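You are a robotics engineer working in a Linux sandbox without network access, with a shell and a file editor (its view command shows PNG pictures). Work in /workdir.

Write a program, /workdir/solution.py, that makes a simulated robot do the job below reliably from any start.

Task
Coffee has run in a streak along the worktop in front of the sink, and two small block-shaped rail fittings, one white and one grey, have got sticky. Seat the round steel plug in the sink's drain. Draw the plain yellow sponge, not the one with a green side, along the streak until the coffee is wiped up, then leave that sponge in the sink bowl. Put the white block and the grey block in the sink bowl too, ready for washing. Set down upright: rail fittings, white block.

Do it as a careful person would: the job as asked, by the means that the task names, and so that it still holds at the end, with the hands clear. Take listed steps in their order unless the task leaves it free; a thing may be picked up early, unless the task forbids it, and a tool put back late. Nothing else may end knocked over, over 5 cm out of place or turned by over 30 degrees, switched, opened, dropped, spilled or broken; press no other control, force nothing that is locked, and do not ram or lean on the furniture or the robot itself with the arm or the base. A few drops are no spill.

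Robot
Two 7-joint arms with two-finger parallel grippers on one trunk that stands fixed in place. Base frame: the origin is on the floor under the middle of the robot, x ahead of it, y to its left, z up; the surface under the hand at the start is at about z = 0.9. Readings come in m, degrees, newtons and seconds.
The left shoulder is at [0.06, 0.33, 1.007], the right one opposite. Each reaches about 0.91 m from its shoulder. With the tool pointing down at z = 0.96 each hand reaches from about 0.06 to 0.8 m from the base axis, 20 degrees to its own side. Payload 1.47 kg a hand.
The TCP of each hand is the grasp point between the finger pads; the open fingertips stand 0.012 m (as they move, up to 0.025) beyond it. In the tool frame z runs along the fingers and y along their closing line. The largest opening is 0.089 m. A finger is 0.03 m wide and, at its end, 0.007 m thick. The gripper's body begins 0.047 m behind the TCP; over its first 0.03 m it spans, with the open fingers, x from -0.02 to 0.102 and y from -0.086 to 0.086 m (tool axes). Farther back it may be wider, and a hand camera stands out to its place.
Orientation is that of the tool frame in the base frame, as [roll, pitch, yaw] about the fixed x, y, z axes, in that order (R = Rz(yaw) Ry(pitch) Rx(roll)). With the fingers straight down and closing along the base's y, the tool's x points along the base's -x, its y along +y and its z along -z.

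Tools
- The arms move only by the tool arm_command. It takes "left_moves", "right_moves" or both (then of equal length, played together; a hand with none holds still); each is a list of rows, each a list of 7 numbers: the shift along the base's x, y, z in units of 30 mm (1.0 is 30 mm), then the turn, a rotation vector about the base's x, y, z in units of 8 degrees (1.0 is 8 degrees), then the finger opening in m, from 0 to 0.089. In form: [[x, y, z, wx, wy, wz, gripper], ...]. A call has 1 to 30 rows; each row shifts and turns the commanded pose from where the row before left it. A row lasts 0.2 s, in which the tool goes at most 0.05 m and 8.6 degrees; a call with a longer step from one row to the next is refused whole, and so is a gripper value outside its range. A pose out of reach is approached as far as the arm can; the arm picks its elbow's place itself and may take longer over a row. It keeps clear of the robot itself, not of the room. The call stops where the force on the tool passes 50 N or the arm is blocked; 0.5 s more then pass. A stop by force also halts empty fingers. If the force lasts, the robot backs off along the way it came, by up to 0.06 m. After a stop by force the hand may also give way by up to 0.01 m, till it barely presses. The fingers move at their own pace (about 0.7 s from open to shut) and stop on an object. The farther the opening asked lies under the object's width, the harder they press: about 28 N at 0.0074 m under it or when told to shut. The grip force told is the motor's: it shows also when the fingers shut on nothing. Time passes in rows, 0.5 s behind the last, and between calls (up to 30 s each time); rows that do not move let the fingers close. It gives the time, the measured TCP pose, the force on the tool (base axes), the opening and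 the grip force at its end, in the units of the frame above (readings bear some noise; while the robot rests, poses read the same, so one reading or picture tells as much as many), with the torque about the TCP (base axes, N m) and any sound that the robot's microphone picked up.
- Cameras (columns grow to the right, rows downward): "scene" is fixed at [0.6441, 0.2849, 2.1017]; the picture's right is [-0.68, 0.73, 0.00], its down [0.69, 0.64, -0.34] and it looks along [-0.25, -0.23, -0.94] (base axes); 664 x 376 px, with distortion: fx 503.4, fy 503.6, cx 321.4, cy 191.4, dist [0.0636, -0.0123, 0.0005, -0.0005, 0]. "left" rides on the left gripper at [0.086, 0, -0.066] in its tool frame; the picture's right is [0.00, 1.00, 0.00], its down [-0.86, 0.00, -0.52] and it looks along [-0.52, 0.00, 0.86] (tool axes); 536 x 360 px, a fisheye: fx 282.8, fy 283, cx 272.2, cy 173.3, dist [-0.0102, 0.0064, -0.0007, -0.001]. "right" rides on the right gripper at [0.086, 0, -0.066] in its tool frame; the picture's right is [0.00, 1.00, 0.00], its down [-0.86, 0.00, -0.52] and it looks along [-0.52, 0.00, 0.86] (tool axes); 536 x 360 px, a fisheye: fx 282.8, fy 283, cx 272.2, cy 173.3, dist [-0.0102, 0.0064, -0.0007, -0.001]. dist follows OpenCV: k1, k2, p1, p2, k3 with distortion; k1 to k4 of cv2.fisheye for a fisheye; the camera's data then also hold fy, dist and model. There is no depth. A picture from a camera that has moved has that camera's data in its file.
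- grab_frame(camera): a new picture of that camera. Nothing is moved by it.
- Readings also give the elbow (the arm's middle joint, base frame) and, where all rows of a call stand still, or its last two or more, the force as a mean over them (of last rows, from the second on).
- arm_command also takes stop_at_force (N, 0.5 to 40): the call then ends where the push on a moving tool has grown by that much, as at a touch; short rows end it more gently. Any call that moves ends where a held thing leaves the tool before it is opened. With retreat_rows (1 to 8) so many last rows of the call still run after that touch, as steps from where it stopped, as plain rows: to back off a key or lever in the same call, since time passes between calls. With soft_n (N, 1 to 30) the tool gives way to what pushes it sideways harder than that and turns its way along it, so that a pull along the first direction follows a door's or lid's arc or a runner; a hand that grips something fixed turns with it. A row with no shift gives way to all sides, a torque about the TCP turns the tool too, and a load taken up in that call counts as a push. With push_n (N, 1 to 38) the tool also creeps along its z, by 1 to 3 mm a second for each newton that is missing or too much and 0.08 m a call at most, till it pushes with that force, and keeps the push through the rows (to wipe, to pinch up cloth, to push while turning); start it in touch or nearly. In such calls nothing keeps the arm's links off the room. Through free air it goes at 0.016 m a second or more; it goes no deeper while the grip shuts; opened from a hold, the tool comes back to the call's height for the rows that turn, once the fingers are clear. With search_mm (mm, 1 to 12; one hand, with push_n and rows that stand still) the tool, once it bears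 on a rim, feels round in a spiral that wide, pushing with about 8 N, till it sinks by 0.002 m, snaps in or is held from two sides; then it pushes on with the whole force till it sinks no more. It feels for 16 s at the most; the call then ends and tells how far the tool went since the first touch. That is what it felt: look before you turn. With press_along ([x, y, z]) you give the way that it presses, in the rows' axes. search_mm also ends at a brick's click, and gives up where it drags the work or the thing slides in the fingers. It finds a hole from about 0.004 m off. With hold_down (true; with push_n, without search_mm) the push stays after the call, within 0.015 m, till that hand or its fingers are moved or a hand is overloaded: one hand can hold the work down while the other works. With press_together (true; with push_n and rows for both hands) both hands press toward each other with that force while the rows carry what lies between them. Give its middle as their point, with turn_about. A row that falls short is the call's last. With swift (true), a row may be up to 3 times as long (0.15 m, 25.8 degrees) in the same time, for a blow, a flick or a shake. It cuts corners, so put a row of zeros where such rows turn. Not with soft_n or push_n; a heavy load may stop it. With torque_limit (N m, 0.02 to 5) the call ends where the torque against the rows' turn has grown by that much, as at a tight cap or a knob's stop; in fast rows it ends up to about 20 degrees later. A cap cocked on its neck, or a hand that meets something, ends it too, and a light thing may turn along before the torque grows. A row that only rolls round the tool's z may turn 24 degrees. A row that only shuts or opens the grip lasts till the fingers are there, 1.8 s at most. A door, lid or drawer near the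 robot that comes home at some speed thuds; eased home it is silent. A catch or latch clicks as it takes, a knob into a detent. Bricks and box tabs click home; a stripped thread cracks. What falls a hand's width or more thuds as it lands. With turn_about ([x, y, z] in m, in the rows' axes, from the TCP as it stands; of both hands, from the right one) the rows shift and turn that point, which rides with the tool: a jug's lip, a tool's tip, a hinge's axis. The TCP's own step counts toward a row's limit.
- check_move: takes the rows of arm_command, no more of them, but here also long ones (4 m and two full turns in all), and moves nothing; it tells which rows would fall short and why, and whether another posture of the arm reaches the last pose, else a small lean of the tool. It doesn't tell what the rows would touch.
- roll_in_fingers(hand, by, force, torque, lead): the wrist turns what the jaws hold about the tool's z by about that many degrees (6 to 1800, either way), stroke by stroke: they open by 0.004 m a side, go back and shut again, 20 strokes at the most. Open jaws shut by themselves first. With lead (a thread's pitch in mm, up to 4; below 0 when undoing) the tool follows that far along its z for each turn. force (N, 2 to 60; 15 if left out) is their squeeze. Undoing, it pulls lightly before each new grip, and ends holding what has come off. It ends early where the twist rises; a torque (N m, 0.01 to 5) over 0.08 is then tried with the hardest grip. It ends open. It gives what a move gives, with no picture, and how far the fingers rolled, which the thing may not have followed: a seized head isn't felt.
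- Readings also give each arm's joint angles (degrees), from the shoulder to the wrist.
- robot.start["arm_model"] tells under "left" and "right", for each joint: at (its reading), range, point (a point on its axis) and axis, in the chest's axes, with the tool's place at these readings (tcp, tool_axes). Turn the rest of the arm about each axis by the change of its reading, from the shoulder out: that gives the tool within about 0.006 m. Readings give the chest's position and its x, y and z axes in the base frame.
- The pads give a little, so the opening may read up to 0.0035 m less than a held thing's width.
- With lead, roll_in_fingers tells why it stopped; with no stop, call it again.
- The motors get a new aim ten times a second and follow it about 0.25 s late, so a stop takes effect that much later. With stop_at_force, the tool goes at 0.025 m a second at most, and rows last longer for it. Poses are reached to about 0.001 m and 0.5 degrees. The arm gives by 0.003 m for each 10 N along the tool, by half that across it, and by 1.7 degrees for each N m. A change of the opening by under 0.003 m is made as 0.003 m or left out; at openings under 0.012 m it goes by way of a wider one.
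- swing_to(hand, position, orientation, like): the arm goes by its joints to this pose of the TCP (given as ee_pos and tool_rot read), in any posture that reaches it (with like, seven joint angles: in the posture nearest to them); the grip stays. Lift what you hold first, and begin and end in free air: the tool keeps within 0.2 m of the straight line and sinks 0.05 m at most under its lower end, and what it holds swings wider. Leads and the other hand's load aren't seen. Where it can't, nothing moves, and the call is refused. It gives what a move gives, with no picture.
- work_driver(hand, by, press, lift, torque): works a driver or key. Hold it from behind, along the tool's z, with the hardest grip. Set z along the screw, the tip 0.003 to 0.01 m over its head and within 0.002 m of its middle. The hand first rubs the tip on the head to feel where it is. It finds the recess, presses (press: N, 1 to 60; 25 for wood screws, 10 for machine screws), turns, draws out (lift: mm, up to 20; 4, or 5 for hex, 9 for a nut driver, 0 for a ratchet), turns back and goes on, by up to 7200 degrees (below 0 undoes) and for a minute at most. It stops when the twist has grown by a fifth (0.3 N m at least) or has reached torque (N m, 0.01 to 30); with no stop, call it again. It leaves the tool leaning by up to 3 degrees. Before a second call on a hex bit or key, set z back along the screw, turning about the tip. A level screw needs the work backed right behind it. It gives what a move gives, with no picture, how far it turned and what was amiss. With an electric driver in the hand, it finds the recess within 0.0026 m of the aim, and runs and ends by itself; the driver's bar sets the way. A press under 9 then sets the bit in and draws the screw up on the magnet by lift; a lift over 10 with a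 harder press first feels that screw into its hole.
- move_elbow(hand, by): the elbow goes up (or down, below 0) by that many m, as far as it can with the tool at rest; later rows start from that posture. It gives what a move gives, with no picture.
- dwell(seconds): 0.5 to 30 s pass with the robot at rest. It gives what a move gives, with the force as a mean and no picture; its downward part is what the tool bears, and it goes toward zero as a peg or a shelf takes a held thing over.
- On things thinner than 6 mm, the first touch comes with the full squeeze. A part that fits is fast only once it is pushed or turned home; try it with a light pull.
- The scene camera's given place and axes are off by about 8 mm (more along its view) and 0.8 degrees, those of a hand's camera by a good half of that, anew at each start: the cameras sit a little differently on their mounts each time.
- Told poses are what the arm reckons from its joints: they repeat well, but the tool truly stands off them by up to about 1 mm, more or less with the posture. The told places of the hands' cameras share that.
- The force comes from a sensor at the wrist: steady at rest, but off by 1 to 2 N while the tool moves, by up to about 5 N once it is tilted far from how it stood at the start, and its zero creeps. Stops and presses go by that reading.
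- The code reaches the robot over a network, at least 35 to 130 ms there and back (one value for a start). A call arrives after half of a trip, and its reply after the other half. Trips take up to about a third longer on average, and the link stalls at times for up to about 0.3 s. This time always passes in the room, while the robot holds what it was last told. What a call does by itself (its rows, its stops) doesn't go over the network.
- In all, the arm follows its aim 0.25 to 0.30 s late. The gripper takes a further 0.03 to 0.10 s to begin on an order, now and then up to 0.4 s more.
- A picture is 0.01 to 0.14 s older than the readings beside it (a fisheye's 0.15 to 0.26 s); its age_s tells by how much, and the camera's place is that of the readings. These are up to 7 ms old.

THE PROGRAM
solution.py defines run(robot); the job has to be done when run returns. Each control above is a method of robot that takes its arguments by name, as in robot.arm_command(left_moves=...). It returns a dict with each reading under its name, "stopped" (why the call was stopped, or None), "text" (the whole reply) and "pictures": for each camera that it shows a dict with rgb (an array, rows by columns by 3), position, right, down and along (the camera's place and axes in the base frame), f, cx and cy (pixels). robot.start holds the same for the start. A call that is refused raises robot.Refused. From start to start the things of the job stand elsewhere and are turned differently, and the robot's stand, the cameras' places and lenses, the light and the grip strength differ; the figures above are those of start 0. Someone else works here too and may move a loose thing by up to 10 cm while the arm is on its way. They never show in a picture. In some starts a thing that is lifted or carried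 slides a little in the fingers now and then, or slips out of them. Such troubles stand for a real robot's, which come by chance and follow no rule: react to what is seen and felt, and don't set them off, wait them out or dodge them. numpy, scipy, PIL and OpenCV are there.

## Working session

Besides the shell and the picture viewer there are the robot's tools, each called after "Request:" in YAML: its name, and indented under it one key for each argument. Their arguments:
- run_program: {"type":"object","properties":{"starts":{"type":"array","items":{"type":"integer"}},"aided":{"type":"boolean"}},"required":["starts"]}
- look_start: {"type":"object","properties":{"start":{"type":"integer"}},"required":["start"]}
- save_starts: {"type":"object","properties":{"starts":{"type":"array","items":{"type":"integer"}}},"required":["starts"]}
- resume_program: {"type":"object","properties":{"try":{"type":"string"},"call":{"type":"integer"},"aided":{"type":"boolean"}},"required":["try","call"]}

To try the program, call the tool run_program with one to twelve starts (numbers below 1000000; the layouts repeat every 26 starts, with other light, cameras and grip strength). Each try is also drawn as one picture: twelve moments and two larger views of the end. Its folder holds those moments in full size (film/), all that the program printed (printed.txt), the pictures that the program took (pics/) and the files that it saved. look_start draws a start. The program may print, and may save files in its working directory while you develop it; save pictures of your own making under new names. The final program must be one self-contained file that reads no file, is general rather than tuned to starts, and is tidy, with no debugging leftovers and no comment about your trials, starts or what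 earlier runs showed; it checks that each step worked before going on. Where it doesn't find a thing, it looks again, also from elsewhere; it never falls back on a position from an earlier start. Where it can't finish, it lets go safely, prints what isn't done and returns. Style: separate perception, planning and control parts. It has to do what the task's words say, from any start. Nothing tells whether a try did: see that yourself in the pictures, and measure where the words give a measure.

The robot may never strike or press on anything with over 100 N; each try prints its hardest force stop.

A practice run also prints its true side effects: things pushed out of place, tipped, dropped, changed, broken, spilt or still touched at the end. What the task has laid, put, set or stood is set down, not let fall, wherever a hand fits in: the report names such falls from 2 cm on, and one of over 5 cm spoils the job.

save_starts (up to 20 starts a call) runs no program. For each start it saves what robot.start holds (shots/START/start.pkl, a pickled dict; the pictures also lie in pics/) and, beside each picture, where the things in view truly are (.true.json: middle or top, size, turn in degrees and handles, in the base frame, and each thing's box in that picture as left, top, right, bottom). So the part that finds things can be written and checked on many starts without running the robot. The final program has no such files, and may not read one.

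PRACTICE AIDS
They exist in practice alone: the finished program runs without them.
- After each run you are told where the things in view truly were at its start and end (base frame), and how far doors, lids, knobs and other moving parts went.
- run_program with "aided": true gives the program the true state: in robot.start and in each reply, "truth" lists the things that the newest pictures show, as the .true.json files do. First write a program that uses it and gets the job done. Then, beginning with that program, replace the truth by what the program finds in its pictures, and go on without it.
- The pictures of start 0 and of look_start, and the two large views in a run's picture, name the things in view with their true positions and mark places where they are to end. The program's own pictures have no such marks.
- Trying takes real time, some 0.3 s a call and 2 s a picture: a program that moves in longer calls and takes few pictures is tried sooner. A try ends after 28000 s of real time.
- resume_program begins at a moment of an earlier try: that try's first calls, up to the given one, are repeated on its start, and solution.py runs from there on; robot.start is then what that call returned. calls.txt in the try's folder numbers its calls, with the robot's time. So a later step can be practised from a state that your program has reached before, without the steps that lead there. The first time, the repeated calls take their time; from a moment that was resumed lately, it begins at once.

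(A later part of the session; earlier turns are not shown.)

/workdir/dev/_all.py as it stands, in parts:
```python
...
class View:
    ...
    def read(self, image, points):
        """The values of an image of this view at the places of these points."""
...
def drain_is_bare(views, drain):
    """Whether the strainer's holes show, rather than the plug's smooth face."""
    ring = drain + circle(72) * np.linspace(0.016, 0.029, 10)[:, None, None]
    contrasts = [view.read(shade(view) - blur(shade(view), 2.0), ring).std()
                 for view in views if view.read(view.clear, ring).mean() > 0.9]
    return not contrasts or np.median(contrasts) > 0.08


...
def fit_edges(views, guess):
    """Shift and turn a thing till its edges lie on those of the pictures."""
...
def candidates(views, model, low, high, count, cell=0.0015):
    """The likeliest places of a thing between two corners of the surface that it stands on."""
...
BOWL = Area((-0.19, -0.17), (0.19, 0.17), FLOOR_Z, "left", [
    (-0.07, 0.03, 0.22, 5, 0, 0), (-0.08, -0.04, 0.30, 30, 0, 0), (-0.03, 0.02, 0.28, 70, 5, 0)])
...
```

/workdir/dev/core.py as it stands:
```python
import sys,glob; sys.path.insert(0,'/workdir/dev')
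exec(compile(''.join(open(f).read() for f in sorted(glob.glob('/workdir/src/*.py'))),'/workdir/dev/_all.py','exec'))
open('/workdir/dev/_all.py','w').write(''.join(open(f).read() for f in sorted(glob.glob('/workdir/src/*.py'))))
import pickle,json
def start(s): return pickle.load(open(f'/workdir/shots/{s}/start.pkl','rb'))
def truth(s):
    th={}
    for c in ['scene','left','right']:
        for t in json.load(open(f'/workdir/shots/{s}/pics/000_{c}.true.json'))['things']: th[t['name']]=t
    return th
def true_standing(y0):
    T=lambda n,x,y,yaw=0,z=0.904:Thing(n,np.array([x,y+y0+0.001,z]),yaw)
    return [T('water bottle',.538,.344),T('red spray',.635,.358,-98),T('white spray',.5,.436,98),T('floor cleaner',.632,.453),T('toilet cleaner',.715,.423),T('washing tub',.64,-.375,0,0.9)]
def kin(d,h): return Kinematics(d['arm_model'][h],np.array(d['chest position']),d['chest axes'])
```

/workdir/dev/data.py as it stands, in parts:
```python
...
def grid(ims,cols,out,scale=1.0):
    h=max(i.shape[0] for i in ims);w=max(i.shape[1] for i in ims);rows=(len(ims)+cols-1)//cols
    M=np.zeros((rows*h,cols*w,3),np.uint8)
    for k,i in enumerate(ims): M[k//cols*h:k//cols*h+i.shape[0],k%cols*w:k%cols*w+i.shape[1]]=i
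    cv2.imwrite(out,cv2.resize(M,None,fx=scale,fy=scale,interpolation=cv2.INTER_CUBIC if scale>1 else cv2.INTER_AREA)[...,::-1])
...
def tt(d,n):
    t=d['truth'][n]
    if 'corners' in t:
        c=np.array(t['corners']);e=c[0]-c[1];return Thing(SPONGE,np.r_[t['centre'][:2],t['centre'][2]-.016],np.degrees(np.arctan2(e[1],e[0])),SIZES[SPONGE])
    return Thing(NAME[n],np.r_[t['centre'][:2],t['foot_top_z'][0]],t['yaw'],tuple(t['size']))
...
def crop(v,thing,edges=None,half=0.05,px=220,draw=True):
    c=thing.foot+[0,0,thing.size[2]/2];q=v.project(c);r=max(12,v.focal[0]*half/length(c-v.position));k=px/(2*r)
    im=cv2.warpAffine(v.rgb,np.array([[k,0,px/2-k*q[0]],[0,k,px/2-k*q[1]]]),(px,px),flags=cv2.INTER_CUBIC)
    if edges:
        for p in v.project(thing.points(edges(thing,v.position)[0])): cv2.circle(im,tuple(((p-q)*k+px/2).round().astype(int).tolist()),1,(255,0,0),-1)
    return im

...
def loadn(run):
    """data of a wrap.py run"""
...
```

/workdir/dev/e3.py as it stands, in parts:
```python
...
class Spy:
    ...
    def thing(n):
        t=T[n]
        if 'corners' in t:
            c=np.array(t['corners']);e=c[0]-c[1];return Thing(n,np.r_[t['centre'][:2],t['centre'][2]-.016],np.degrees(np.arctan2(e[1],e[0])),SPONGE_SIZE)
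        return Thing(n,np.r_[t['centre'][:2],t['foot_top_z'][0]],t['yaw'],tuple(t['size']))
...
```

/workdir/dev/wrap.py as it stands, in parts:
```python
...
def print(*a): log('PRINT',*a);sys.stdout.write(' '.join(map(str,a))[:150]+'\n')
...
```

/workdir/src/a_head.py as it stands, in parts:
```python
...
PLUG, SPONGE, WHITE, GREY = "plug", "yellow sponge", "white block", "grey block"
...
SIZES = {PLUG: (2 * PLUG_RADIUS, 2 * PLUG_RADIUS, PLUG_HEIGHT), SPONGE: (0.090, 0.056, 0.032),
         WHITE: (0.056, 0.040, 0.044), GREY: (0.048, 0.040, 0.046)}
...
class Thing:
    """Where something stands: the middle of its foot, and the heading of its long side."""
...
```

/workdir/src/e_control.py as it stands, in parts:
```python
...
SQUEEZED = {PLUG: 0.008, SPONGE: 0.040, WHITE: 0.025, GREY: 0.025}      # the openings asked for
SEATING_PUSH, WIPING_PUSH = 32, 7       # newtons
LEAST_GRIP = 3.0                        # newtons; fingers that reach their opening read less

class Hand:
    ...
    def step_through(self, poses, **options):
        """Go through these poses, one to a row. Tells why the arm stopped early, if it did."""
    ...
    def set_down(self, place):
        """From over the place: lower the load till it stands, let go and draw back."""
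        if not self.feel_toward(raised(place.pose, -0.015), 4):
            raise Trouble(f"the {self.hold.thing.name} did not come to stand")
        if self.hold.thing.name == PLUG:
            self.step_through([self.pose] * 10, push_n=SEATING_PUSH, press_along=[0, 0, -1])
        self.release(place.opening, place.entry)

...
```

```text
Setback in seating the plug in the drain: the left arm fell short of its goal
Setback in seating the plug in the drain: the left arm fell short of its goal
Setback in seating the plug in the drain: the left arm fell short of its goal
Setback in seating the plug in the drain: the left arm fell short of its goal
Setback in seating the plug in the drain: the left arm fell short of its goal
Setback in seating the plug in the drain: the left arm fell short of its goal
Setback in seating the plug in the drain: the left arm fell short of its goal
Setback in seating the plug in the drain: the left arm fell short of its goal
Setback in seating the plug in the drain: the left arm fell short of its goal
Stopped: the left arm fell short of its goal
Not done: seating the plug in the drain
Not done: wiping up the coffee
Not done: leaving the sponge in the bowl
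Not done: standing the white block in the bowl
Not done: standing the grey block in the bowl

start 134: the program ran to its end; ended at 689 s after 468 calls; force stops 0; side effects: none; picture: runs/012_start134/film.png
truly, at the start (base frame, m): sink plug middle [0.291, 0.162, 0.912], turned -92.0 degrees; sink drain top [0.485, -0.051, 0.754], turned -90.0 degrees; yellow sponge middle [0.44, -0.34, 0.916]; sink bowl top [0.485, -0.051, 0.754], turned -90.0 degrees; rail bracket middle [0.486, 0.189, 0.926], turned 113.0 degrees; rail end block middle [0.57, 0.166, 0.927], turned -128.0 degrees; lid middle [0.538, 0.294, 1.153], turned -76.0 degrees; ironing water bottle middle [0.538, 0.294, 1.031], turned -76.0 degrees; white edging strip middle [0.288, 0.267, 0.906], turned -75.0 degrees; white edging strip middle [0.335, 0.308, 0.906], turned -66.0 degrees; degreaser spray trigger middle [0.631, 0.277, 1.099], turned to -0.0 degrees (shut 0.0, open 24.0); limescale spray middle [0.5, 0.386, 1.036], turned -82.0 degrees; limescale spray trigger middle [0.495, 0.422, 1.129], turned to -0.0 degrees (shut 0.0, open 24.0); white edging strip middle [0.366, 0.371, 0.906], turned -66.0 degrees; sink tap lever middle [0.668, 0.101, 0.992], turned to -0.0 degrees (shut 0.0, open 60.0); nail brush middle [0.26, -0.34, 0.917], turned -75.0 degrees
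truly, at the end (base frame, m): sink plug middle [0.483, -0.052, 0.762], turned -91.0 degrees; sink drain top [0.485, -0.051, 0.754], turned -90.0 degrees; yellow sponge middle [0.44, -0.34, 0.916]; sink bowl top [0.485, -0.051, 0.754], turned -90.0 degrees; rail bracket middle [0.486, 0.189, 0.926], turned 113.0 degrees; rail end block middle [0.57, 0.166, 0.927], turned -128.0 degrees; lid middle [0.538, 0.294, 1.153], turned -76.0 degrees; sponge middle [0.3, -0.55, 0.916]; nail brush middle [0.26, -0.34, 0.917], turned -75.0 degrees; limescale spray middle [0.5, 0.386, 1.036], turned -82.0 degrees; white edging strip middle [0.366, 0.371, 0.906], turned -66.0 degrees; white edging strip middle [0.335, 0.308, 0.906], turned -66.0 degrees; ironing water bottle middle [0.538, 0.294, 1.031], turned -76.0 degrees; white edging strip middle [0.288, 0.267, 0.906], turned -75.0 degrees; crank washer crank middle [0.64, -0.451, 1.057], turned to 0.0 degrees (shut 0.0, open 360.0); tap aerator middle [0.31, -0.7, 0.908], turned -90.0 degrees
truly, parts that move: degreaser spray trigger turns from 0 (shut) to 24 (open) degrees: -0 at the start, -0 to -0 on the way, -0 at the end; limescale spray trigger turns from 0 (shut) to 24 (open) degrees: -0 at the start, -0 to -0 on the way, -0 at the end; sink tap lever turns from 0 (shut) to 60 (open) degrees: -0 at the start, -0 to -0 on the way, -0 at the end; crank washer crank turns from 0 (shut) to 360 (open) degrees: 0 at the start, 0 to 0 on the way, 0 at the end; ultrasonic bath time button slides from 0 (shut) to 3 (open) mm: -0 at the start, -0 to -0 on the way, -0 at the end; white sink drawer slides from 0 (shut) to 330 (open) mm: 0 at the start, 0 to 0 on the way, 0 at the end; ultrasonic bath lid turns from 0 (shut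) to 105 (open) degrees: -0 at the start, -0 to -0 on the way, -0 at the end
Setback in seating the plug in the drain: the left arm fell short of its goal
Setback in seating the plug in the drain: the left arm fell short of its goal
Setback in seating the plug in the drain: the plug slipped out of the fingers
Setback in seating the plug in the drain: the left arm fell short of its goal
Setback in seating the plug in the drain: the left arm fell short of its goal
Setback in seating the plug in the drain: the fingers got no proper hold of the plug
Setback in seating the plug in the drain: the left arm fell short of its goal
Setback in seating the plug in the drain: the left arm fell short of its goal
Setback in seating the plug in the drain: the left arm fell short of its goal
Setback in seating the plug in the drain: the left arm fell short of its goal
Stopped: the left arm fell short of its goal
Not done: seating the plug in the drain
Not done: wiping up the coffee
Not done: leaving the sponge in the bowl
Not done: standing the white block in the bowl
Not done: standing the grey block in the bowl

start 138: the program ran to its end; ended at 1387 s after 988 calls; force stops 0; side effects: none; picture: runs/012_start138/film.png
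truly, at the start (base frame, m): sink plug middle [0.317, 0.163, 0.912], turned -12.0 degrees; sink drain top [0.485, -0.051, 0.754], turned -90.0 degrees; yellow sponge middle [0.44, -0.34, 0.916]; sink bowl top [0.485, -0.051, 0.754], turned -90.0 degrees; rail bracket middle [0.423, 0.338, 0.926], turned -99.0 degrees; rail end block middle [0.588, 0.203, 0.927], turned -37.0 degrees; lid middle [0.538, 0.294, 1.153], turned -76.0 degrees; ironing water bottle middle [0.538, 0.294, 1.031], turned -76.0 degrees; degreaser spray trigger middle [0.631, 0.277, 1.099], turned to -0.0 degrees (shut 0.0, open 24.0); limescale spray trigger middle [0.495, 0.422, 1.129], turned to -0.0 degrees (shut 0.0, open 24.0); white edging strip middle [0.288, 0.267, 0.906], turned -75.0 degrees; limescale spray middle [0.5, 0.386, 1.036], turned -82.0 degrees; white edging strip middle [0.335, 0.308, 0.906], turned -66.0 degrees; nail brush middle [0.26, -0.34, 0.917], turned -75.0 degrees; sink tap lever middle [0.668, 0.101, 0.992], turned to -0.0 degrees (shut 0.0, open 60.0); degreaser spray middle [0.635, 0.308, 1.018], turned 82.0 degrees
truly, at the end (base frame, m): sink plug middle [0.483, -0.042, 0.762], turned -13.0 degrees; sink drain top [0.485, -0.051, 0.754], turned -90.0 degrees; yellow sponge middle [0.44, -0.34, 0.916]; sink bowl top [0.485, -0.051, 0.754], turned -90.0 degrees; rail bracket middle [0.423, 0.338, 0.926], turned -99.0 degrees; rail end block middle [0.588, 0.203, 0.927], turned -37.0 degrees; lid middle [0.538, 0.294, 1.153], turned -76.0 degrees; sponge middle [0.3, -0.55, 0.916]; nail brush middle [0.26, -0.34, 0.917], turned -75.0 degrees; limescale spray middle [0.5, 0.386, 1.036], turned -82.0 degrees; white edging strip middle [0.366, 0.371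, 0.906], turned -66.0 degrees; white edging strip middle [0.335, 0.308, 0.906], turned -66.0 degrees; ironing water bottle middle [0.538, 0.294, 1.031], turned -76.0 degrees; white edging strip middle [0.288, 0.267, 0.906], turned -75.0 degrees; crank washer crank middle [0.64, -0.451, 1.057], turned to 0.0 degrees (shut 0.0, open 360.0); tap aerator middle [0.31, -0.7, 0.908], turned -90.0 degrees
truly, parts that move: degreaser spray trigger turns from 0 (shut) to 24 (open) degrees: -0 at the start, -0 to -0 on the way, -0 at the end; limescale spray trigger turns from 0 (shut) to 24 (open) degrees: -0 at the start, -0 to -0 on the way, -0 at the end; sink tap lever turns from 0 (shut) to 60 (open) degrees: -0 at the start, -0 to -0 on the way, -0 at the end; crank washer crank turns from 0 (shut) to 360 (open) degrees: 0 at the start, 0 to 0 on the way, 0 at the end; ultrasonic bath time button slides from 0 (shut) to 3 (open) mm: -0 at the start, -0 to -0 on the way, -0 at the end; white sink drawer slides from 0 (shut) to 330 (open) mm: 0 at the start, 0 to 0 on the way, 0 at the end; ultrasonic bath lid turns from 0 (shut) to 105 (open) degrees: -0 at the start, -0 to -0 on the way, -0 at the end
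Setback in seating the plug in the drain: the left arm fell short of its goal
Setback in seating the plug in the drain: the plug is not to be found
Setback in seating the plug in the drain: the plug is not to be found
Setback in seating the plug in the drain: the plug is not to be found
Setback in seating the plug in the drain: the plug is not to be found
Setback in seating the plug in the drain: the plug is not to be found
Setback in seating the plug in the drain: the plug is not to be found
Setback in seating the plug in the drain: the plug is not to be found
Setback in seating the plug in the drain: the plug is not to be found
Setback in seating the plug in the drain: the plug is not to be found
Stopped: the plug is not to be found
Not done: seating the plug in the drain
Not done: wiping up the coffee
Not done: leaving the sponge in the bowl
Not done: standing the white block in the bowl
Not done: standing the grey block in the bowl

start 139: the program ran to its end; ended at 853 s after 587 calls; force stops 0; side effects: none; picture: runs/012_start139/film.png
truly, at the start (base frame, m): sink plug middle [0.315, 0.12, 0.912], turned -95.0 degrees; sink drain top [0.485, -0.101, 0.754], turned -90.0 degrees; yellow sponge middle [0.44, -0.39, 0.916]; sink bowl top [0.485, -0.101, 0.754], turned -90.0 degrees; rail bracket middle [0.435, 0.246, 0.926], turned -103.0 degrees; rail end block middle [0.469, 0.114, 0.927], turned -16.0 degrees; lid middle [0.538, 0.244, 1.153], turned -76.0 degrees; ironing water bottle middle [0.538, 0.244, 1.031], turned -76.0 degrees; limescale spray trigger middle [0.495, 0.372, 1.129], turned to -0.0 degrees (shut 0.0, open 24.0); degreaser spray trigger middle [0.631, 0.227, 1.099], turned to -0.0 degrees (shut 0.0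, open 24.0); white edging strip middle [0.288, 0.217, 0.906], turned -75.0 degrees; white edging strip middle [0.335, 0.258, 0.906], turned -66.0 degrees; limescale spray middle [0.5, 0.336, 1.036], turned -82.0 degrees; white edging strip middle [0.365, 0.321, 0.906], turned -66.0 degrees; degreaser spray middle [0.635, 0.258, 1.018], turned 82.0 degrees; sink tap lever middle [0.668, 0.051, 0.992], turned to -0.0 degrees (shut 0.0, open 60.0)
truly, at the end (base frame, m): sink plug middle [0.477, -0.095, 0.762], turned -105.0 degrees; sink drain top [0.485, -0.101, 0.754], turned -90.0 degrees; yellow sponge middle [0.44, -0.39, 0.916]; sink bowl top [0.485, -0.101, 0.754], turned -90.0 degrees; rail bracket middle [0.435, 0.246, 0.926], turned -103.0 degrees; rail end block middle [0.469, 0.114, 0.927], turned -16.0 degrees; nail brush middle [0.26, -0.39, 0.917], turned -75.0 degrees; lid middle [0.538, 0.244, 1.153], turned -76.0 degrees; sponge middle [0.3, -0.6, 0.916]; limescale spray middle [0.5, 0.336, 1.036], turned -82.0 degrees; white edging strip middle [0.365, 0.321, 0.906], turned -66.0 degrees; white edging strip middle [0.335, 0.258, 0.906], turned -66.0 degrees; ironing water bottle middle [0.538, 0.244, 1.031], turned -76.0 degrees; crank washer crank middle [0.64, -0.501, 1.057], turned to 0.0 degrees (shut 0.0, open 360.0); white edging strip middle [0.288, 0.217, 0.906], turned -75.0 degrees; scouring cream bottle middle [0.585, 0.417, 0.981], turned -90.0 degrees
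truly, parts that move: limescale spray trigger turns from 0 (shut) to 24 (open) degrees: -0 at the start, -0 to -0 on the way, -0 at the end; degreaser spray trigger turns from 0 (shut) to 24 (open) degrees: -0 at the start, -0 to -0 on the way, -0 at the end; sink tap lever turns from 0 (shut) to 60 (open) degrees: -0 at the start, -0 to -0 on the way, -0 at the end; white sink drawer slides from 0 (shut) to 330 (open) mm: 0 at the start, 0 to 0 on the way, 0 at the end; crank washer crank turns from 0 (shut) to 360 (open) degrees: 0 at the start, 0 to 0 on the way, 0 at the end; ultrasonic bath time button slides from 0 (shut) to 3 (open) mm: -0 at the start, -0 to -0 on the way, -0 at the end
Setback in seating the plug in the drain: the left arm fell short of its goal
Setback in seating the plug in the drain: the fingers got no proper hold of the plug
Setback in seating the plug in the drain: the left arm fell short of its goal
Setback in seating the plug in the drain: the left arm fell short of its goal
Setback in seating the plug in the drain: the left arm fell short of its goal
Setback in seating the plug in the drain: the plug is not to be found
Setback in seating the plug in the drain: the plug is not to be found
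Setback in seating the plug in the drain: the plug is not to be found
Setback in seating the plug in the drain: there is no room for the hand round the plug
Setback in seating the plug in the drain: there is no room for the hand round the plug
Stopped: there is no room for the hand round the plug
Not done: seating the plug in the drain
Not done: wiping up the coffee
Not done: leaving the sponge in the bowl
Not done: standing the white block in the bowl
Not done: standing the grey block in the bowl

start 140: the program ran to its end; ended at 594 s after 406 calls; force stops 0; side effects: none; picture: runs/012_start140/film.png
truly, at the start (base frame, m): sink plug middle [0.285, 0.214, 0.912], turned 89.0 degrees; sink drain top [0.485, -0.001, 0.754], turned -90.0 degrees; yellow sponge middle [0.44, -0.29, 0.916]; sink bowl top [0.485, -0.001, 0.754], turned -90.0 degrees; rail bracket middle [0.449, 0.326, 0.926], turned -137.0 degrees; rail end block middle [0.531, 0.255, 0.927], turned -11.0 degrees; lid middle [0.538, 0.344, 1.153], turned -76.0 degrees; ironing water bottle middle [0.538, 0.344, 1.031], turned -76.0 degrees; limescale spray trigger middle [0.495, 0.472, 1.129], turned to -0.0 degrees (shut 0.0, open 24.0); limescale spray middle [0.5, 0.436, 1.036], turned -82.0 degrees; degreaser spray trigger middle [0.631, 0.327, 1.099], turned to -0.0 degrees (shut 0.0, open 24.0); white edging strip middle [0.335, 0.358, 0.906], turned -66.0 degrees; white edging strip middle [0.288, 0.317, 0.906], turned -75.0 degrees; white edging strip middle [0.366, 0.421, 0.906], turned -66.0 degrees; degreaser spray middle [0.635, 0.358, 1.018], turned 82.0 degrees; floor cleaner bottle middle [0.632, 0.453, 1.037], turned -85.0 degrees
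truly, at the end (base frame, m): sink plug middle [0.483, -0.001, 0.762], turned 91.0 degrees; sink drain top [0.485, -0.001, 0.754], turned -90.0 degrees; yellow sponge middle [0.44, -0.29, 0.916]; sink bowl top [0.485, -0.001, 0.754], turned -90.0 degrees; rail bracket middle [0.449, 0.326, 0.926], turned -137.0 degrees; rail end block middle [0.531, 0.255, 0.927], turned -11.0 degrees; sponge middle [0.3, -0.5, 0.916]; nail brush middle [0.26, -0.29, 0.917], turned -75.0 degrees; limescale spray middle [0.5, 0.436, 1.036], turned -82.0 degrees; white edging strip middle [0.335, 0.358, 0.906], turned -66.0 degrees; white edging strip middle [0.366, 0.421, 0.906], turned -66.0 degrees; ironing water bottle middle [0.538, 0.344, 1.031], turned -76.0 degrees; white edging strip middle [0.288, 0.317, 0.906], turned -75.0 degrees; tap aerator middle [0.31, -0.65, 0.908], turned -90.0 degrees; ultrasonic bath time button middle [0.402, -0.7, 0.946], slid to -0.0 (shut 0.0, open 0.003); crank washer crank middle [0.64, -0.401, 1.057], turned to 0.0 degrees (shut 0.0, open 360.0)
truly, parts that move: limescale spray trigger turns from 0 (shut) to 24 (open) degrees: -0 at the start, -0 to -0 on the way, -0 at the end; degreaser spray trigger turns from 0 (shut) to 24 (open) degrees: -0 at the start, -0 to -0 on the way, -0 at the end; sink tap lever turns from 0 (shut) to 60 (open) degrees: -0 at the start, -0 to -0 on the way, -0 at the end; crank washer crank turns from 0 (shut) to 360 (open) degrees: 0 at the start, 0 to 0 on the way, 0 at the end; ultrasonic bath time button slides from 0 (shut) to 3 (open) mm: -0 at the start, -0 to -0 on the way, -0 at the end; ultrasonic bath lid turns from 0 (shut) to 105 (open) degrees: -0 at the start, -0 to -0 on the way, -0 at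 the end; white sink drawer slides from 0 (shut) to 330 (open) mm: 0 at the start, 0 to 0 on the way, 0 at the end
Setback in seating the plug in the drain: the left arm fell short of its goal
Setback in seating the plug in the drain: the left arm fell short of its goal
Setback in seating the plug in the drain: the left arm fell short of its goal
Setback in seating the plug in the drain: the left arm fell short of its goal
Setback in seating the plug in the drain: the left arm fell short of its goal
Setback in seating the plug in the drain: the left arm fell short of its goal
Setback in seating the plug in the drain: the left arm fell short of its goal
Setback in seating the plug in the drain: the left arm fell short of its goal
Setback in seating the plug in the drain: the left arm fell short of its goal
Setback in seating the plug in the drain: the left arm fell short of its goal
Stopped: the left arm fell short of its goal
Not done: seating the plug in the drain
Not done: wiping up the coffee
Not done: leaving the sponge in the bowl
Not done: standing the white block in the bowl
Not done: standing the grey block in the bowl

start 143: the program ran to its end; ended at 598 s after 402 calls; force stops 0; side effects: none; picture: runs/012_start143/film.png
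truly, at the start (base frame, m): sink plug middle [0.306, 0.159, 0.912], turned -13.0 degrees; sink drain top [0.485, -0.051, 0.754], turned -90.0 degrees; yellow sponge middle [0.44, -0.34, 0.916]; sink bowl top [0.485, -0.051, 0.754], turned -90.0 degrees; rail bracket middle [0.46, 0.205, 0.926], turned -90.0 degrees; rail end block middle [0.586, 0.201, 0.927], turned -69.0 degrees; lid middle [0.538, 0.294, 1.153], turned -76.0 degrees; nail brush middle [0.26, -0.34, 0.917], turned -75.0 degrees; limescale spray trigger middle [0.495, 0.422, 1.129], turned to -0.0 degrees (shut 0.0, open 24.0); ironing water bottle middle [0.538, 0.294, 1.031], turned -76.0 degrees; degreaser spray trigger middle [0.631, 0.277, 1.099], turned to -0.0 degrees (shut 0.0, open 24.0); white edging strip middle [0.288, 0.267, 0.906], turned -75.0 degrees; limescale spray middle [0.5, 0.386, 1.036], turned -82.0 degrees; white edging strip middle [0.335, 0.308, 0.906], turned -66.0 degrees; white edging strip middle [0.365, 0.371, 0.906], turned -67.0 degrees; sink tap lever middle [0.668, 0.101, 0.992], turned to -0.0 degrees (shut 0.0, open 60.0)
truly, at the end (base frame, m): sink plug middle [0.484, -0.051, 0.762], turned -3.0 degrees; sink drain top [0.485, -0.051, 0.754], turned -90.0 degrees; yellow sponge middle [0.44, -0.34, 0.916]; sink bowl top [0.485, -0.051, 0.754], turned -90.0 degrees; rail bracket middle [0.46, 0.205, 0.926], turned -90.0 degrees; rail end block middle [0.586, 0.201, 0.927], turned -69.0 degrees; lid middle [0.538, 0.294, 1.153], turned -76.0 degrees; sponge middle [0.3, -0.55, 0.916]; nail brush middle [0.26, -0.34, 0.917], turned -75.0 degrees; limescale spray middle [0.5, 0.386, 1.036], turned -82.0 degrees; white edging strip middle [0.365, 0.371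, 0.906], turned -67.0 degrees; white edging strip middle [0.335, 0.308, 0.906], turned -66.0 degrees; ironing water bottle middle [0.538, 0.294, 1.031], turned -76.0 degrees; white edging strip middle [0.288, 0.267, 0.906], turned -75.0 degrees; crank washer crank middle [0.64, -0.451, 1.057], turned to 0.0 degrees (shut 0.0, open 360.0); tap aerator middle [0.31, -0.7, 0.908], turned -90.0 degrees
truly, parts that move: limescale spray trigger turns from 0 (shut) to 24 (open) degrees: -0 at the start, -0 to -0 on the way, -0 at the end; degreaser spray trigger turns from 0 (shut) to 24 (open) degrees: -0 at the start, -0 to -0 on the way, -0 at the end; sink tap lever turns from 0 (shut) to 60 (open) degrees: -0 at the start, -0 to -0 on the way, -0 at the end; crank washer crank turns from 0 (shut) to 360 (open) degrees: 0 at the start, 0 to 0 on the way, 0 at the end; ultrasonic bath time button slides from 0 (shut) to 3 (open) mm: -0 at the start, -0 to -0 on the way, -0 at the end; white sink drawer slides from 0 (shut) to 330 (open) mm: 0 at the start, 0 to 0 on the way, 0 at the end
Setback in seating the plug in the drain: the left arm fell short of its goal
Setback in seating the plug in the drain: the left arm fell short of its goal
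Setback in seating the plug in the drain: the left arm fell short of its goal
Setback in seating the plug in the drain: the left arm fell short of its goal
Setback in seating the plug in the drain: the left arm fell short of its goal
Setback in seating the plug in the drain: the left arm fell short of its goal
Setback in seating the plug in the drain: the left arm fell short of its goal
Setback in seating the plug in the drain: the plug slipped out of the fingers
Setback in seating the plug in the drain: the left arm fell short of its goal
Setback in seating the plug in the drain: the left arm fell short of its goal
Stopped: the left arm fell short of its goal
Not done: seating the plug in the drain
Not done: wiping up the coffee
Not done: leaving the sponge in the bowl
Not done: standing the white block in the bowl
Not done: standing the grey block in the bowl

start 144: the program ran to its end; ended at 602 s after 401 calls; force stops 0; side effects: none; picture: runs/012_start144/film.png
truly, at the start (base frame, m): sink plug middle [0.363, 0.219, 0.912], turned 45.0 degrees; sink drain top [0.485, -0.001, 0.754], turned -90.0 degrees; yellow sponge middle [0.44, -0.29, 0.916]; sink bowl top [0.485, -0.001, 0.754], turned -90.0 degrees; rail bracket middle [0.46, 0.255, 0.926], turned -90.0 degrees; rail end block middle [0.531, 0.229, 0.927], turned -109.0 degrees; lid middle [0.538, 0.344, 1.153], turned -76.0 degrees; nail brush middle [0.26, -0.29, 0.917], turned -75.0 degrees; ironing water bottle middle [0.538, 0.344, 1.031], turned -76.0 degrees; white edging strip middle [0.288, 0.318, 0.906], turned -75.0 degrees; white edging strip middle [0.335, 0.359, 0.906], turned -66.0 degrees; degreaser spray trigger middle [0.631, 0.327, 1.099], turned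 to -0.0 degrees (shut 0.0, open 24.0); limescale spray trigger middle [0.495, 0.472, 1.129], turned to -0.0 degrees (shut 0.0, open 24.0); limescale spray middle [0.5, 0.436, 1.036], turned -82.0 degrees; sink tap lever middle [0.668, 0.151, 0.992], turned to -0.0 degrees (shut 0.0, open 60.0); white edging strip middle [0.365, 0.422, 0.906], turned -67.0 degrees
truly, at the end (base frame, m): sink plug middle [0.482, -0.002, 0.762], turned 47.0 degrees; sink drain top [0.485, -0.001, 0.754], turned -90.0 degrees; yellow sponge middle [0.44, -0.29, 0.916]; sink bowl top [0.485, -0.001, 0.754], turned -90.0 degrees; rail bracket middle [0.46, 0.255, 0.926], turned -90.0 degrees; rail end block middle [0.531, 0.229, 0.927], turned -109.0 degrees; lid middle [0.538, 0.344, 1.153], turned -76.0 degrees; sponge middle [0.3, -0.5, 0.916]; nail brush middle [0.26, -0.29, 0.917], turned -75.0 degrees; limescale spray middle [0.5, 0.436, 1.036], turned -82.0 degrees; white edging strip middle [0.335, 0.359, 0.906], turned -66.0 degrees; white edging strip middle [0.365, 0.422, 0.906], turned -67.0 degrees; ironing water bottle middle [0.538, 0.344, 1.031], turned -76.0 degrees; white edging strip middle [0.288, 0.318, 0.906], turned -75.0 degrees; tap aerator middle [0.31, -0.65, 0.908], turned -90.0 degrees; ultrasonic bath time button middle [0.402, -0.7, 0.946], slid to -0.0 (shut 0.0, open 0.003)
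truly, parts that move: degreaser spray trigger turns from 0 (shut) to 24 (open) degrees: -0 at the start, -0 to -0 on the way, -0 at the end; limescale spray trigger turns from 0 (shut) to 24 (open) degrees: -0 at the start, -0 to -0 on the way, -0 at the end; sink tap lever turns from 0 (shut) to 60 (open) degrees: -0 at the start, -0 to -0 on the way, -0 at the end; crank washer crank turns from 0 (shut) to 360 (open) degrees: 0 at the start, 0 to 0 on the way, 0 at the end; ultrasonic bath time button slides from 0 (shut) to 3 (open) mm: -0 at the start, -0 to -0 on the way, -0 at the end; ultrasonic bath lid turns from 0 (shut) to 105 (open) degrees: -0 at the start, -0 to -0 on the way, -0 at the end; white sink drawer slides from 0 (shut) to 330 (open) mm: 0 at the start, 0 to 0 on the way, 0 at the end
Setback in seating the plug in the drain: the left arm fell short of its goal
Setback in seating the plug in the drain: the left arm fell short of its goal
Setback in seating the plug in the drain: the fingers got no proper hold of the plug
Setback in seating the plug in the drain: the left arm fell short of its goal
Setback in seating the plug in the drain: the left arm fell short of its goal
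Setback in seating the plug in the drain: the left arm fell short of its goal
Setback in seating the plug in the drain: the left arm fell short of its goal
Setback in seating the plug in the drain: the left arm fell short of its goal
Setback in seating the plug in the drain: the left arm fell short of its goal
Setback in seating the plug in the drain: the left arm fell short of its goal
Stopped: the left arm fell short of its goal
Not done: seating the plug in the drain
Not done: wiping up the coffee
Not done: leaving the sponge in the bowl
Not done: standing the white block in the bowl
Not done: standing the grey block in the bowl
```

```bash
cd /workdir; sed -n 5,16p runs/012_start133/log.txt | cut -c1-330; grep -h PRESS runs/012_*/log.txt | cut -c1-110 | awk 'NR%12==1'; grep -h "SOUND\|MOVED" runs/012_*/log.txt | sort | uniq -c | head
```

```text
61 pick plug ([0.336, 0.164, 0.936, 0.0, 0.0, 0.0], 'c2.4 op0.044 clr0.026')
78   entry True plug [0.336, 0.166, 0.904] y0 s0.63 err[0, 0]
86   took op 0.018 short 0.0004 call 58
96   PRESS [0.4848, -0.0515, 0.7865] [0.4882, -0.0535, 0.7829] [-7.6, 5.5, 31.4] time: 95.7 left_ee_pos: [0.4882, -0.0535, 0.7829] left_tool_rot: [-179.8, 0.3, -179.9] left_force: [-7.6, 5.5, 31.4] left_mean force: [-6.32, 4.17, 25.53] left_torque: [0.28, 0.42, -0.03] left_opening
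96   release at [0.488, -0.054, 0.783, 0.1, 0.3, -0.2] op 0.0176 call 61 F 22.7 dz -0.0034
99 PRINT Setback in seating the plug in the drain: the left arm fell short of its goal
117 found 5 ['grey ', 'plug', 'white'] grey  [0.622, 0.157, 0.904] y126 s0.82 err[-1, -1] | white [0.427, 0.181, 0.904] y27 s0.73 err[0, 0]
130 found 3 ['plug'] plug [0.485, -0.051, 0.754] y0 s0.75 err[1, 0]
130 pick plug ([0.485, -0.051, 0.786, 75.0, 0.0, 0.0], 'c2.4 op0.044 clr0.030')
135   entry True plug [0.484, -0.05, 0.754] y0 s0.86 err[0, 1]
143   took op 0.0172 short 0.0008 call 96
150   PRESS [0.4849, -0.0503, 0.7854] [0.4878, -0.0531, 0.7831] [-7.1, 5.7, 31.4] time: 149.7 left_ee_pos: [0.4878, -0.0531, 0.7831] left_tool_rot: [-179.5, -0.2, -104.6] left_force: [-7.1, 5.7, 31.4] left_mean force: [-5.63, 4.52, 25.98] left_torque: [0.3, 0.4, -0.01] left_opening
103   PRESS [0.4851, -0.052, 0.7858] [0.4882, -0.0539, 0.7827] [-6.4, 5.5, 32.0] time: 102.6 left_ee_pos: [0.4
249   PRESS [0.4851, 0.0003, 0.7857] [0.4877, -0.0022, 0.7825] [-7.7, 5.4, 30.9] time: 249.3 left_ee_pos: [0.4
371   PRESS [0.4858, -0.0519, 0.7856] [0.4885, -0.0535, 0.7829] [-7.6, 3.9, 30.6] time: 371.2 left_ee_pos: [0.
680   PRESS [0.4852, -0.0513, 0.7853] [0.4877, -0.0536, 0.7833] [-8.1, 6.0, 31.0] time: 679.6 left_ee_pos: [0.
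93   PRESS [0.4856, -0.0996, 0.7869] [0.4897, -0.103, 0.7834] [-6.4, 6.8, 31.5] time: 93.0 left_ee_pos: [0.489
532   PRESS [0.4846, -0.0011, 0.7866] [0.4878, -0.0034, 0.7832] [-8.2, 4.5, 31.9] time: 531.6 left_ee_pos: [0.
150   PRESS [0.4854, -0.0013, 0.7867] [0.4887, -0.0044, 0.7833] [-7.4, 5.7, 31.6] time: 149.8 left_ee_pos: [0.
314   PRESS [0.485, -0.1012, 0.7882] [0.4879, -0.1051, 0.7829] [-7.6, 6.5, 31.9] time: 314.5 left_ee_pos: [0.4
413   PRESS [0.4853, -0.0008, 0.7861] [0.4883, -0.0031, 0.7831] [-6.9, 4.9, 30.4] time: 412.7 left_ee_pos: [0.
```

```bash
cd /workdir; python3 - <<'E'
p='src/e_control.py';s=open(p).read()
s=s.replace("""        if self.hold.thing.name == PLUG:
            self.step_through([self.pose] * 10, push_n=SEATING_PUSH, press_along=[0, 0, -1])
""","")
s=s.replace("SEATING_PUSH, WIPING_PUSH = 32, 7       # newtons\n","WIPING_PUSH = 7.0                       # newtons\n")
open(p,'w').write(s)
E
for s in 134 143 130 144 139; do echo == $s; grep -v PRESS runs/012_start$s/log.txt | grep -B4 -A3 "slipped\|no proper" | cut -c1-150; done; grep -v PRESS runs/012_start138/log.txt | sed -n 5,16p | cut -c1-150
```

```text
== 134
190 pick plug ([0.484, -0.051, 0.786, 75.0, 0.0, 0.0], 'c2.4 op0.044 clr0.030')
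196   entry True plug [0.483, -0.048, 0.754] y0 s0.83 err[0, 2]
202   STOP call 134 stopped in row 5 (left hand): the held thing left the tool; the commanded pose is now the measured one
202   release at [0.485, -0.051, 0.841, 74.9, 0.2, 0.2] op 0.0071 call 134 F 0.0 None
205 PRINT Setback in seating the plug in the drain: the plug slipped out of the fingers
225 found 5 ['grey ', 'plug', 'white'] grey  [0.572, 0.166, 0.904] y51 s0.85 err[2, 0] | white [0.487, 0.19, 0.904] y113 s0.77 err[1, 1]
238 found 3 ['plug'] plug [0.485, -0.049, 0.754] y0 s0.77 err[1, 1]
238 pick plug ([0.485, -0.049, 0.786, 45.0, 0.0, 0.0], 'c2.5 op0.044 clr0.030')
--
446 found 3 ['plug'] plug [0.474, -0.042, 0.754] y0 s0.68 err[1, 1]
446 pick plug ([0.474, -0.042, 0.786, 105.0, 0.0, 0.0], 'c2.4 op0.044 clr0.030')
451   entry True plug [0.471, -0.041, 0.754] y0 s0.93 err[-2, 2]
456   release at [0.475, -0.042, 0.786, 105.1, -0.0, -0.1] op 0.0088 call 313 F 0.0 None
459 PRINT Setback in seating the plug in the drain: the fingers got no proper hold of the plug
478 found 5 ['grey ', 'plug', 'white'] grey  [0.572, 0.165, 0.904] y51 s0.85 err[2, -1] | white [0.487, 0.189, 0.904] y114 s0.76 err[1, 0]
490 found 3 ['plug'] plug [0.537, -0.058, 0.754] y0 s0.70 err[2, 0]
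490 pick plug ([0.537, -0.058, 0.786, 75.0, 0.0, 0.0], 'c2.4 op0.044 clr0.030')
== 143
467 found 3 ['plug'] plug [0.477, -0.047, 0.754] y0 s0.68 err[1, 2]
467 pick plug ([0.477, -0.047, 0.786, 75.0, 0.0, 0.0], 'c2.4 op0.044 clr0.030')
473   entry True plug [0.477, -0.046, 0.754] y0 s0.80 err[1, 3]
478   release at [0.477, -0.046, 0.794, 75.1, 0.1, -0.3] op 0.018 call 323 F 0.0 None
481 PRINT Setback in seating the plug in the drain: the plug slipped out of the fingers
499 found 5 ['grey ', 'plug', 'white'] grey  [0.587, 0.203, 0.904] y111 s0.86 err[1, 2] | white [0.461, 0.207, 0.904] y89 s0.73 err[1, 2]
513 found 3 ['plug'] plug [0.479, -0.044, 0.754] y0 s0.69 err[3, 4]
513 pick plug ([0.479, -0.044, 0.786, 45.0, 0.0, 0.0], 'c2.5 op0.044 clr0.030')
== 130
195 found 3 ['plug'] plug [0.487, -0.05, 0.754] y0 s0.78 err[2, 0]
195 pick plug ([0.487, -0.05, 0.786, 75.0, 0.0, 0.0], 'c2.4 op0.044 clr0.030')
200   entry True plug [0.485, -0.048, 0.754] y0 s0.87 err[0, 2]
205   release at [0.487, -0.051, 0.786, 74.7, -0.0, -0.1] op 0.008 call 132 F 0.1 None
208 PRINT Setback in seating the plug in the drain: the fingers got no proper hold of the plug
229 found 5 ['grey ', 'plug', 'white'] grey  [0.6, 0.168, 0.904] y53 s0.85 err[1, -1] | white [0.432, 0.174, 0.904] y15 s0.70 err[1, -1]
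241 found 3 ['plug'] plug [0.538, -0.055, 0.754] y0 s0.67 err[2, 2]
241 pick plug ([0.538, -0.055, 0.786, 75.0, 0.0, 0.0], 'c2.4 op0.044 clr0.030')
== 144
184 found 3 ['plug'] plug [0.487, -0.003, 0.754] y0 s0.80 err[2, -2]
184 pick plug ([0.487, -0.003, 0.786, 75.0, 0.0, 0.0], 'c2.4 op0.044 clr0.030')
189   entry True plug [0.485, -0.001, 0.754] y0 s0.89 err[0, 0]
194   release at [0.488, -0.004, 0.786, 74.6, -0.3, 0.3] op 0.0075 call 132 F 0.1 None
197 PRINT Setback in seating the plug in the drain: the fingers got no proper hold of the plug
216 found 5 ['grey ', 'plug', 'white'] grey  [0.531, 0.228, 0.904] y72 s0.80 err[0, -1] | white [0.461, 0.255, 0.904] y90 s0.72 err[1, 0]
230 found 3 ['plug'] plug [0.569, -0.026, 0.754] y0 s0.71 err[0, -2]
230 pick plug ([0.569, -0.026, 0.786, 75.0, 0.0, 0.0], 'c2.4 op0.044 clr0.015')
== 139
128 found 3 ['plug'] plug [0.485, -0.099, 0.754] y0 s0.68 err[2, 0]
128 pick plug ([0.485, -0.099, 0.786, 75.0, 0.0, 0.0], 'c2.4 op0.044 clr0.030')
133   entry True plug [0.484, -0.097, 0.754] y0 s0.84 err[1, 2]
138   release at [0.486, -0.099, 0.786, 74.9, 0.1, 0.1] op 0.0084 call 94 F 0.0 None
141 PRINT Setback in seating the plug in the drain: the fingers got no proper hold of the plug
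159 found 5 ['grey ', 'plug', 'white'] grey  [0.469, 0.114, 0.904] y164 s0.80 err[0, 0] | white [0.437, 0.247, 0.904] y75 s0.70 err[2, 1]
172 found 3 ['plug'] plug [0.402, -0.121, 0.754] y0 s0.75 err[1, -2]
172 pick plug ([0.402, -0.121, 0.786, 75.0, 0.0, 0.0], 'c2.4 op0.044 clr0.016')
58 pick plug ([0.317, 0.163, 0.936, 0.0, 0.0, 0.0], 'c2.4 op0.044 clr0.029')
77   entry True plug [0.318, 0.164, 0.904] y0 s0.54 err[1, 1]
85   took op 0.0177 short 0.0006 call 58
95   release at [0.488, -0.054, 0.783, 0.1, 0.8, -0.2] op 0.0173 call 61 F 24.8 dz -0.0025
99 PRINT Setback in seating the plug in the drain: the left arm fell short of its goal
116 found 5 ['grey ', 'plug', 'white'] grey  [0.589, 0.203, 0.904] y142 s0.86 err[1, 0] | white [0.423, 0.339, 0.904] y79 s0.76 err[0, 1]
129 found 3 ['plug'] 
142 found 3 ['plug'] 
160 found 5 ['grey ', 'plug', 'white'] grey  [0.588, 0.203, 0.904] y142 s0.87 err[0, 0] | white [0.423, 0.339, 0.904] y80 s0.74 err[0, 1]
172 found 3 ['plug'] 
188 found 3 ['plug'] 
206 found 5 ['grey ', 'plug', 'white'] grey  [0.589, 0.204, 0.904] y142 s0.86 err[1, 1] | white [0.423, 0.34, 0.904] y79 s0.76 err[0, 2]
```

```bash
cd /workdir; sed -n '319,326p' runs/012_start143/calls.txt | cut -c1-260; sed -n '130,137p' runs/012_start134/calls.txt | cut -c1-260; grep -v PRESS runs/012_start139/log.txt | tail -22 | cut -c1-130 | grep -v "found 5"; grep -h "entry False" runs/012*/log.txt
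```

```text
319 472.6 s dwell
320 472.7 s grab_frame
321 476.1 s arm_command
322 477.1 s arm_command
323 478.0 s arm_command
324 479.2 s arm_command
325 481.0 s arm_command
326 484.5 s arm_command
130 195.6 s grab_frame
131 198.8 s arm_command
132 200.1 s arm_command
133 200.9 s arm_command
134 202.4 s arm_command
135 203.7 s arm_command
136 204.7 s arm_command
137 208.3 s arm_command
693 found 3 ['plug'] 
726 found 3 ['plug'] 
742 found 3 ['plug'] 
742 PRINT Setback in seating the plug in the drain: the plug is not to be found
778 found 2 ['plug'] 
793 found 3 ['plug'] plug [0.375, -0.466, 0.9] y0 s0.51 err[-102, -371]
796 pick plug None
796 PRINT Setback in seating the plug in the drain: there is no room for the hand round the plug
831 found 3 ['plug'] 
850 found 3 ['plug'] plug [0.375, -0.466, 0.9] y0 s0.50 err[-102, -371]
853 pick plug None
853 PRINT Setback in seating the plug in the drain: there is no room for the hand round the plug
853 PRINT Stopped: there is no room for the hand round the plug
853 PRINT Not done: seating the plug in the drain
853 PRINT Not done: wiping up the coffee
853 PRINT Not done: leaving the sponge in the bowl
853 PRINT Not done: standing the white block in the bowl
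853 PRINT Not done: standing the grey block in the bowl
853 end
```

```bash
cd /workdir; cat > solution.py <<'E'
def run(robot):
    def show(tag, r):
        t = r.get("truth", [])
        if isinstance(t, dict): t = t.get('things', sum([v if isinstance(v, list) else v['things'] for v in t.values()], []))
        p = [(x['centre'], x.get('tilt')) for x in t if x['name'] == 'sink plug'][:1]
        print(tag, r['time'], r['left_ee_pos'], r['left_opening'], r['left_finger_force'], r.get('stopped'), p)
    show('start', robot.start)
    g = 0.008
    show('lift', robot.arm_command(left_moves=[[0, 0, 0.165, 0, 0, 0, g]] * 2))
    for i in range(4):
        show('dwell', robot.dwell(seconds=0.5))
    show('lift', robot.arm_command(left_moves=[[0, 0, 0.33, 0, 0, 0, g]] * 6))
    for i in range(2):
        show('dwell', robot.dwell(seconds=0.5))
    show('lift', robot.arm_command(left_moves=[[0, 0, 0.33, 0, 0, 0, g]] * 6))
    show('dwell', robot.dwell(seconds=0.5))
E
```

```text
(no output)
```

Request:
resume_program:
  try: "012_start143"
  call: 322
  aided: true

```text
start 143: the program ran to its end; ended at 490 s after 10 calls; force stops 0; side effects: sink plug is still touched; picture: runs/013_start143/film.png
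truly, at the start (base frame, m): sink plug middle [0.306, 0.159, 0.912], turned -13.0 degrees; sink drain top [0.485, -0.051, 0.754], turned -90.0 degrees; yellow sponge middle [0.44, -0.34, 0.916]; sink bowl top [0.485, -0.051, 0.754], turned -90.0 degrees; rail bracket middle [0.46, 0.205, 0.926], turned -90.0 degrees; rail end block middle [0.586, 0.201, 0.927], turned -69.0 degrees; lid middle [0.538, 0.294, 1.153], turned -76.0 degrees; nail brush middle [0.26, -0.34, 0.917], turned -75.0 degrees; limescale spray trigger middle [0.495, 0.422, 1.129], turned to -0.0 degrees (shut 0.0, open 24.0); ironing water bottle middle [0.538, 0.294, 1.031], turned -76.0 degrees; degreaser spray trigger middle [0.631, 0.277, 1.099], turned to -0.0 degrees (shut 0.0, open 24.0); white edging strip middle [0.288, 0.267, 0.906], turned -75.0 degrees; limescale spray middle [0.5, 0.386, 1.036], turned -82.0 degrees; white edging strip middle [0.335, 0.308, 0.906], turned -66.0 degrees; white edging strip middle [0.365, 0.371, 0.906], turned -67.0 degrees; sink tap lever middle [0.668, 0.101, 0.992], turned to -0.0 degrees (shut 0.0, open 60.0)
truly, at the end (base frame, m): sink plug middle [0.476, -0.049, 0.889], turned -7.0 degrees; sink drain top [0.485, -0.051, 0.754], turned -90.0 degrees; yellow sponge middle [0.44, -0.34, 0.916]; sink bowl top [0.485, -0.051, 0.754], turned -90.0 degrees; rail bracket middle [0.46, 0.205, 0.926], turned -90.0 degrees; rail end block middle [0.586, 0.201, 0.927], turned -69.0 degrees; sink tap lever middle [0.668, 0.101, 0.992], turned to -0.0 degrees (shut 0.0, open 60.0); sponge middle [0.3, -0.55, 0.916]; nail brush middle [0.26, -0.34, 0.917], turned -75.0 degrees; white sink drawer middle [0.348, 0.008, 0.614], slid to 0.0 (shut 0.0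, open 0.33); crank washer crank middle [0.64, -0.451, 1.057], turned to 0.0 degrees (shut 0.0, open 360.0); ironing water bottle middle [0.538, 0.294, 1.031], turned -76.0 degrees; tap aerator middle [0.31, -0.7, 0.908], turned -90.0 degrees; white edging strip middle [0.288, 0.267, 0.906], turned -75.0 degrees; white edging strip middle [0.335, 0.308, 0.906], turned -66.0 degrees; ultrasonic bath time button middle [0.402, -0.75, 0.946], slid to -0.0 (shut 0.0, open 0.003)
truly, parts that move: limescale spray trigger turns from 0 (shut) to 24 (open) degrees: -0 at the start, -0 to -0 on the way, -0 at the end; degreaser spray trigger turns from 0 (shut) to 24 (open) degrees: -0 at the start, -0 to -0 on the way, -0 at the end; sink tap lever turns from 0 (shut) to 60 (open) degrees: -0 at the start, -0 to -0 on the way, -0 at the end; crank washer crank turns from 0 (shut) to 360 (open) degrees: 0 at the start, 0 to 0 on the way, 0 at the end; ultrasonic bath time button slides from 0 (shut) to 3 (open) mm: -0 at the start, -0 to -0 on the way, -0 at the end; white sink drawer slides from 0 (shut) to 330 (open) mm: 0 at the start, 0 to 0 on the way, 0 at the end
start 477.1 [0.4768, -0.0478, 0.7867] 0.018 21.3 None [([0.476, -0.049, 0.763], 0)]
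lift 478.1 [0.4771, -0.0474, 0.796] 0.018 1.7 None [([0.476, -0.049, 0.77], 0)]
dwell 479.2 [0.477, -0.0475, 0.7961] 0.018 21.5 None [([0.476, -0.049, 0.77], 0)]
dwell 480.4 [0.477, -0.0475, 0.7962] 0.018 22.3 None [([0.476, -0.049, 0.77], 0)]
dwell 481.5 [0.477, -0.0475, 0.7962] 0.018 22.3 None [([0.476, -0.049, 0.77], 0)]
dwell 482.6 [0.477, -0.0475, 0.7962] 0.018 21.7 None [([0.476, -0.049, 0.77], 0)]
lift 484.4 [0.4767, -0.0473, 0.8557] 0.018 21.2 None [([0.476, -0.049, 0.83], 0)]
dwell 485.6 [0.4767, -0.0473, 0.8553] 0.018 21.4 None [([0.476, -0.049, 0.829], 0)]
dwell 486.7 [0.4767, -0.0473, 0.8554] 0.018 21.5 None [([0.476, -0.049, 0.829], 0)]
lift 488.5 [0.4772, -0.0475, 0.9146] 0.0176 21.2 None [([0.477, -0.049, 0.889], 0)]
dwell 489.6 [0.4771, -0.0476, 0.9145] 0.0176 21.1 None [([0.476, -0.049, 0.889], 0)]
```

```bash
cd /workdir/dev; cat > t14.py <<'E'
from data import *
ims=[]
for run,t0 in (('012_start138',129),('012_start139',693)):
    D,c=loadn(run)
    F=[d for d in D if d['tag'].endswith('find') and t0-13<d['t']<t0+1][-3:];V=[d['view'] for d in F]
    t=tt(F[0],'sink plug');print(t.foot-c,[d['t'] for d in F])
    low,high,z=BOWL.region
    for g in candidates(V,Thing(PLUG,np.array([0,0,z]),size=SIZES[PLUG]),c[:2]+low,c[:2]+high,4):
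        f=fit_edges(V,g);print(np.round(g.foot-c,3),'%.2f'%g.score,np.round(f.foot-c,3),'%.2f'%f.score,drain_is_bare(V,c),drain_is_bare(V,f.foot))
    ims+=[crop(v,t,edge_model,0.06,300) for v in V]
D,c=loadn('012_start139');F=[d for d in D if 785<d['t']<794];t=Thing(PLUG,np.array([.375,-.466,.9]),size=SIZES[PLUG])
ims+=[crop(d['view'],t,edge_model,0.06,300) for d in F[:3]]
grid(ims,3,'o.png')
E
OMP_NUM_THREADS=1 python3 t14.py; cd ..; grep -h "found" runs/01[012]*/log.txt | grep -o "plug \[[^]]*\] y0 s0\.[0-9]*" | awk '{print $4,$NF}' | sort | uniq -c | awk '{printf "%s%s:%s ",$2,$3,$1}'
```

```text
[-0.00147746  0.00860585  0.        ] [122.6, 125.3, 128.7]
[-0.002  0.01   0.   ] 0.55 [-0.001  0.01   0.   ] 0.69 True False
[-0.149  0.129  0.   ] 0.24 [-0.148  0.129  0.   ] 0.21 True False
[ 0.112 -0.137  0.   ] 0.23 [ 0.109 -0.137  0.   ] 0.24 True False
[0.113 0.136 0.   ] 0.22 [0.113 0.136 0.   ] 0.26 True False
[-0.00803763  0.00649779  0.        ] [686.0, 688.9, 693.2]
[-0.008  0.009  0.   ] 0.46 [-0.009  0.006  0.   ] 0.23 False False
[-0.133  0.136  0.   ] 0.23 [-0.133  0.135  0.   ] 0.09 False False
[ 0.011 -0.011  0.   ] 0.19 [ 0.006 -0.003  0.   ] 0.13 False True
[ 0.134 -0.132  0.   ] 0.18 [ 0.133 -0.131  0.   ] 0.19 False False
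0.754]s0.63:1 0.754]s0.65:1 0.754]s0.66:1 0.754]s0.67:2 0.754]s0.68:5 0.754]s0.69:3 0.754]s0.70:1 0.754]s0.71:4 0.754]s0.72:5 0.754]s0.73:10 0.754]s0.74:11 0.754]s0.75:13 0.754]s0.76:14 0.754]s0.77:19 0.754]s0.78:18 0.754]s0.79:13 0.754]s0.80:12 0.754]s0.81:10 0.754]s0.82:4 0.754]s0.83:3 0.904]s0.71:1 0.904]s0.72:3 0.904]s0.73:2 0.904]s0.74:1 0.904]s0.75:5 0.904]s0.77:4 0.904]s0.78:3 0.904]s0.79:4 0.904]s0.80:1 0.904]s0.81:1 0.904]s0.82:1 0.9]s0.50:1 0.9]s0.51:1 
```

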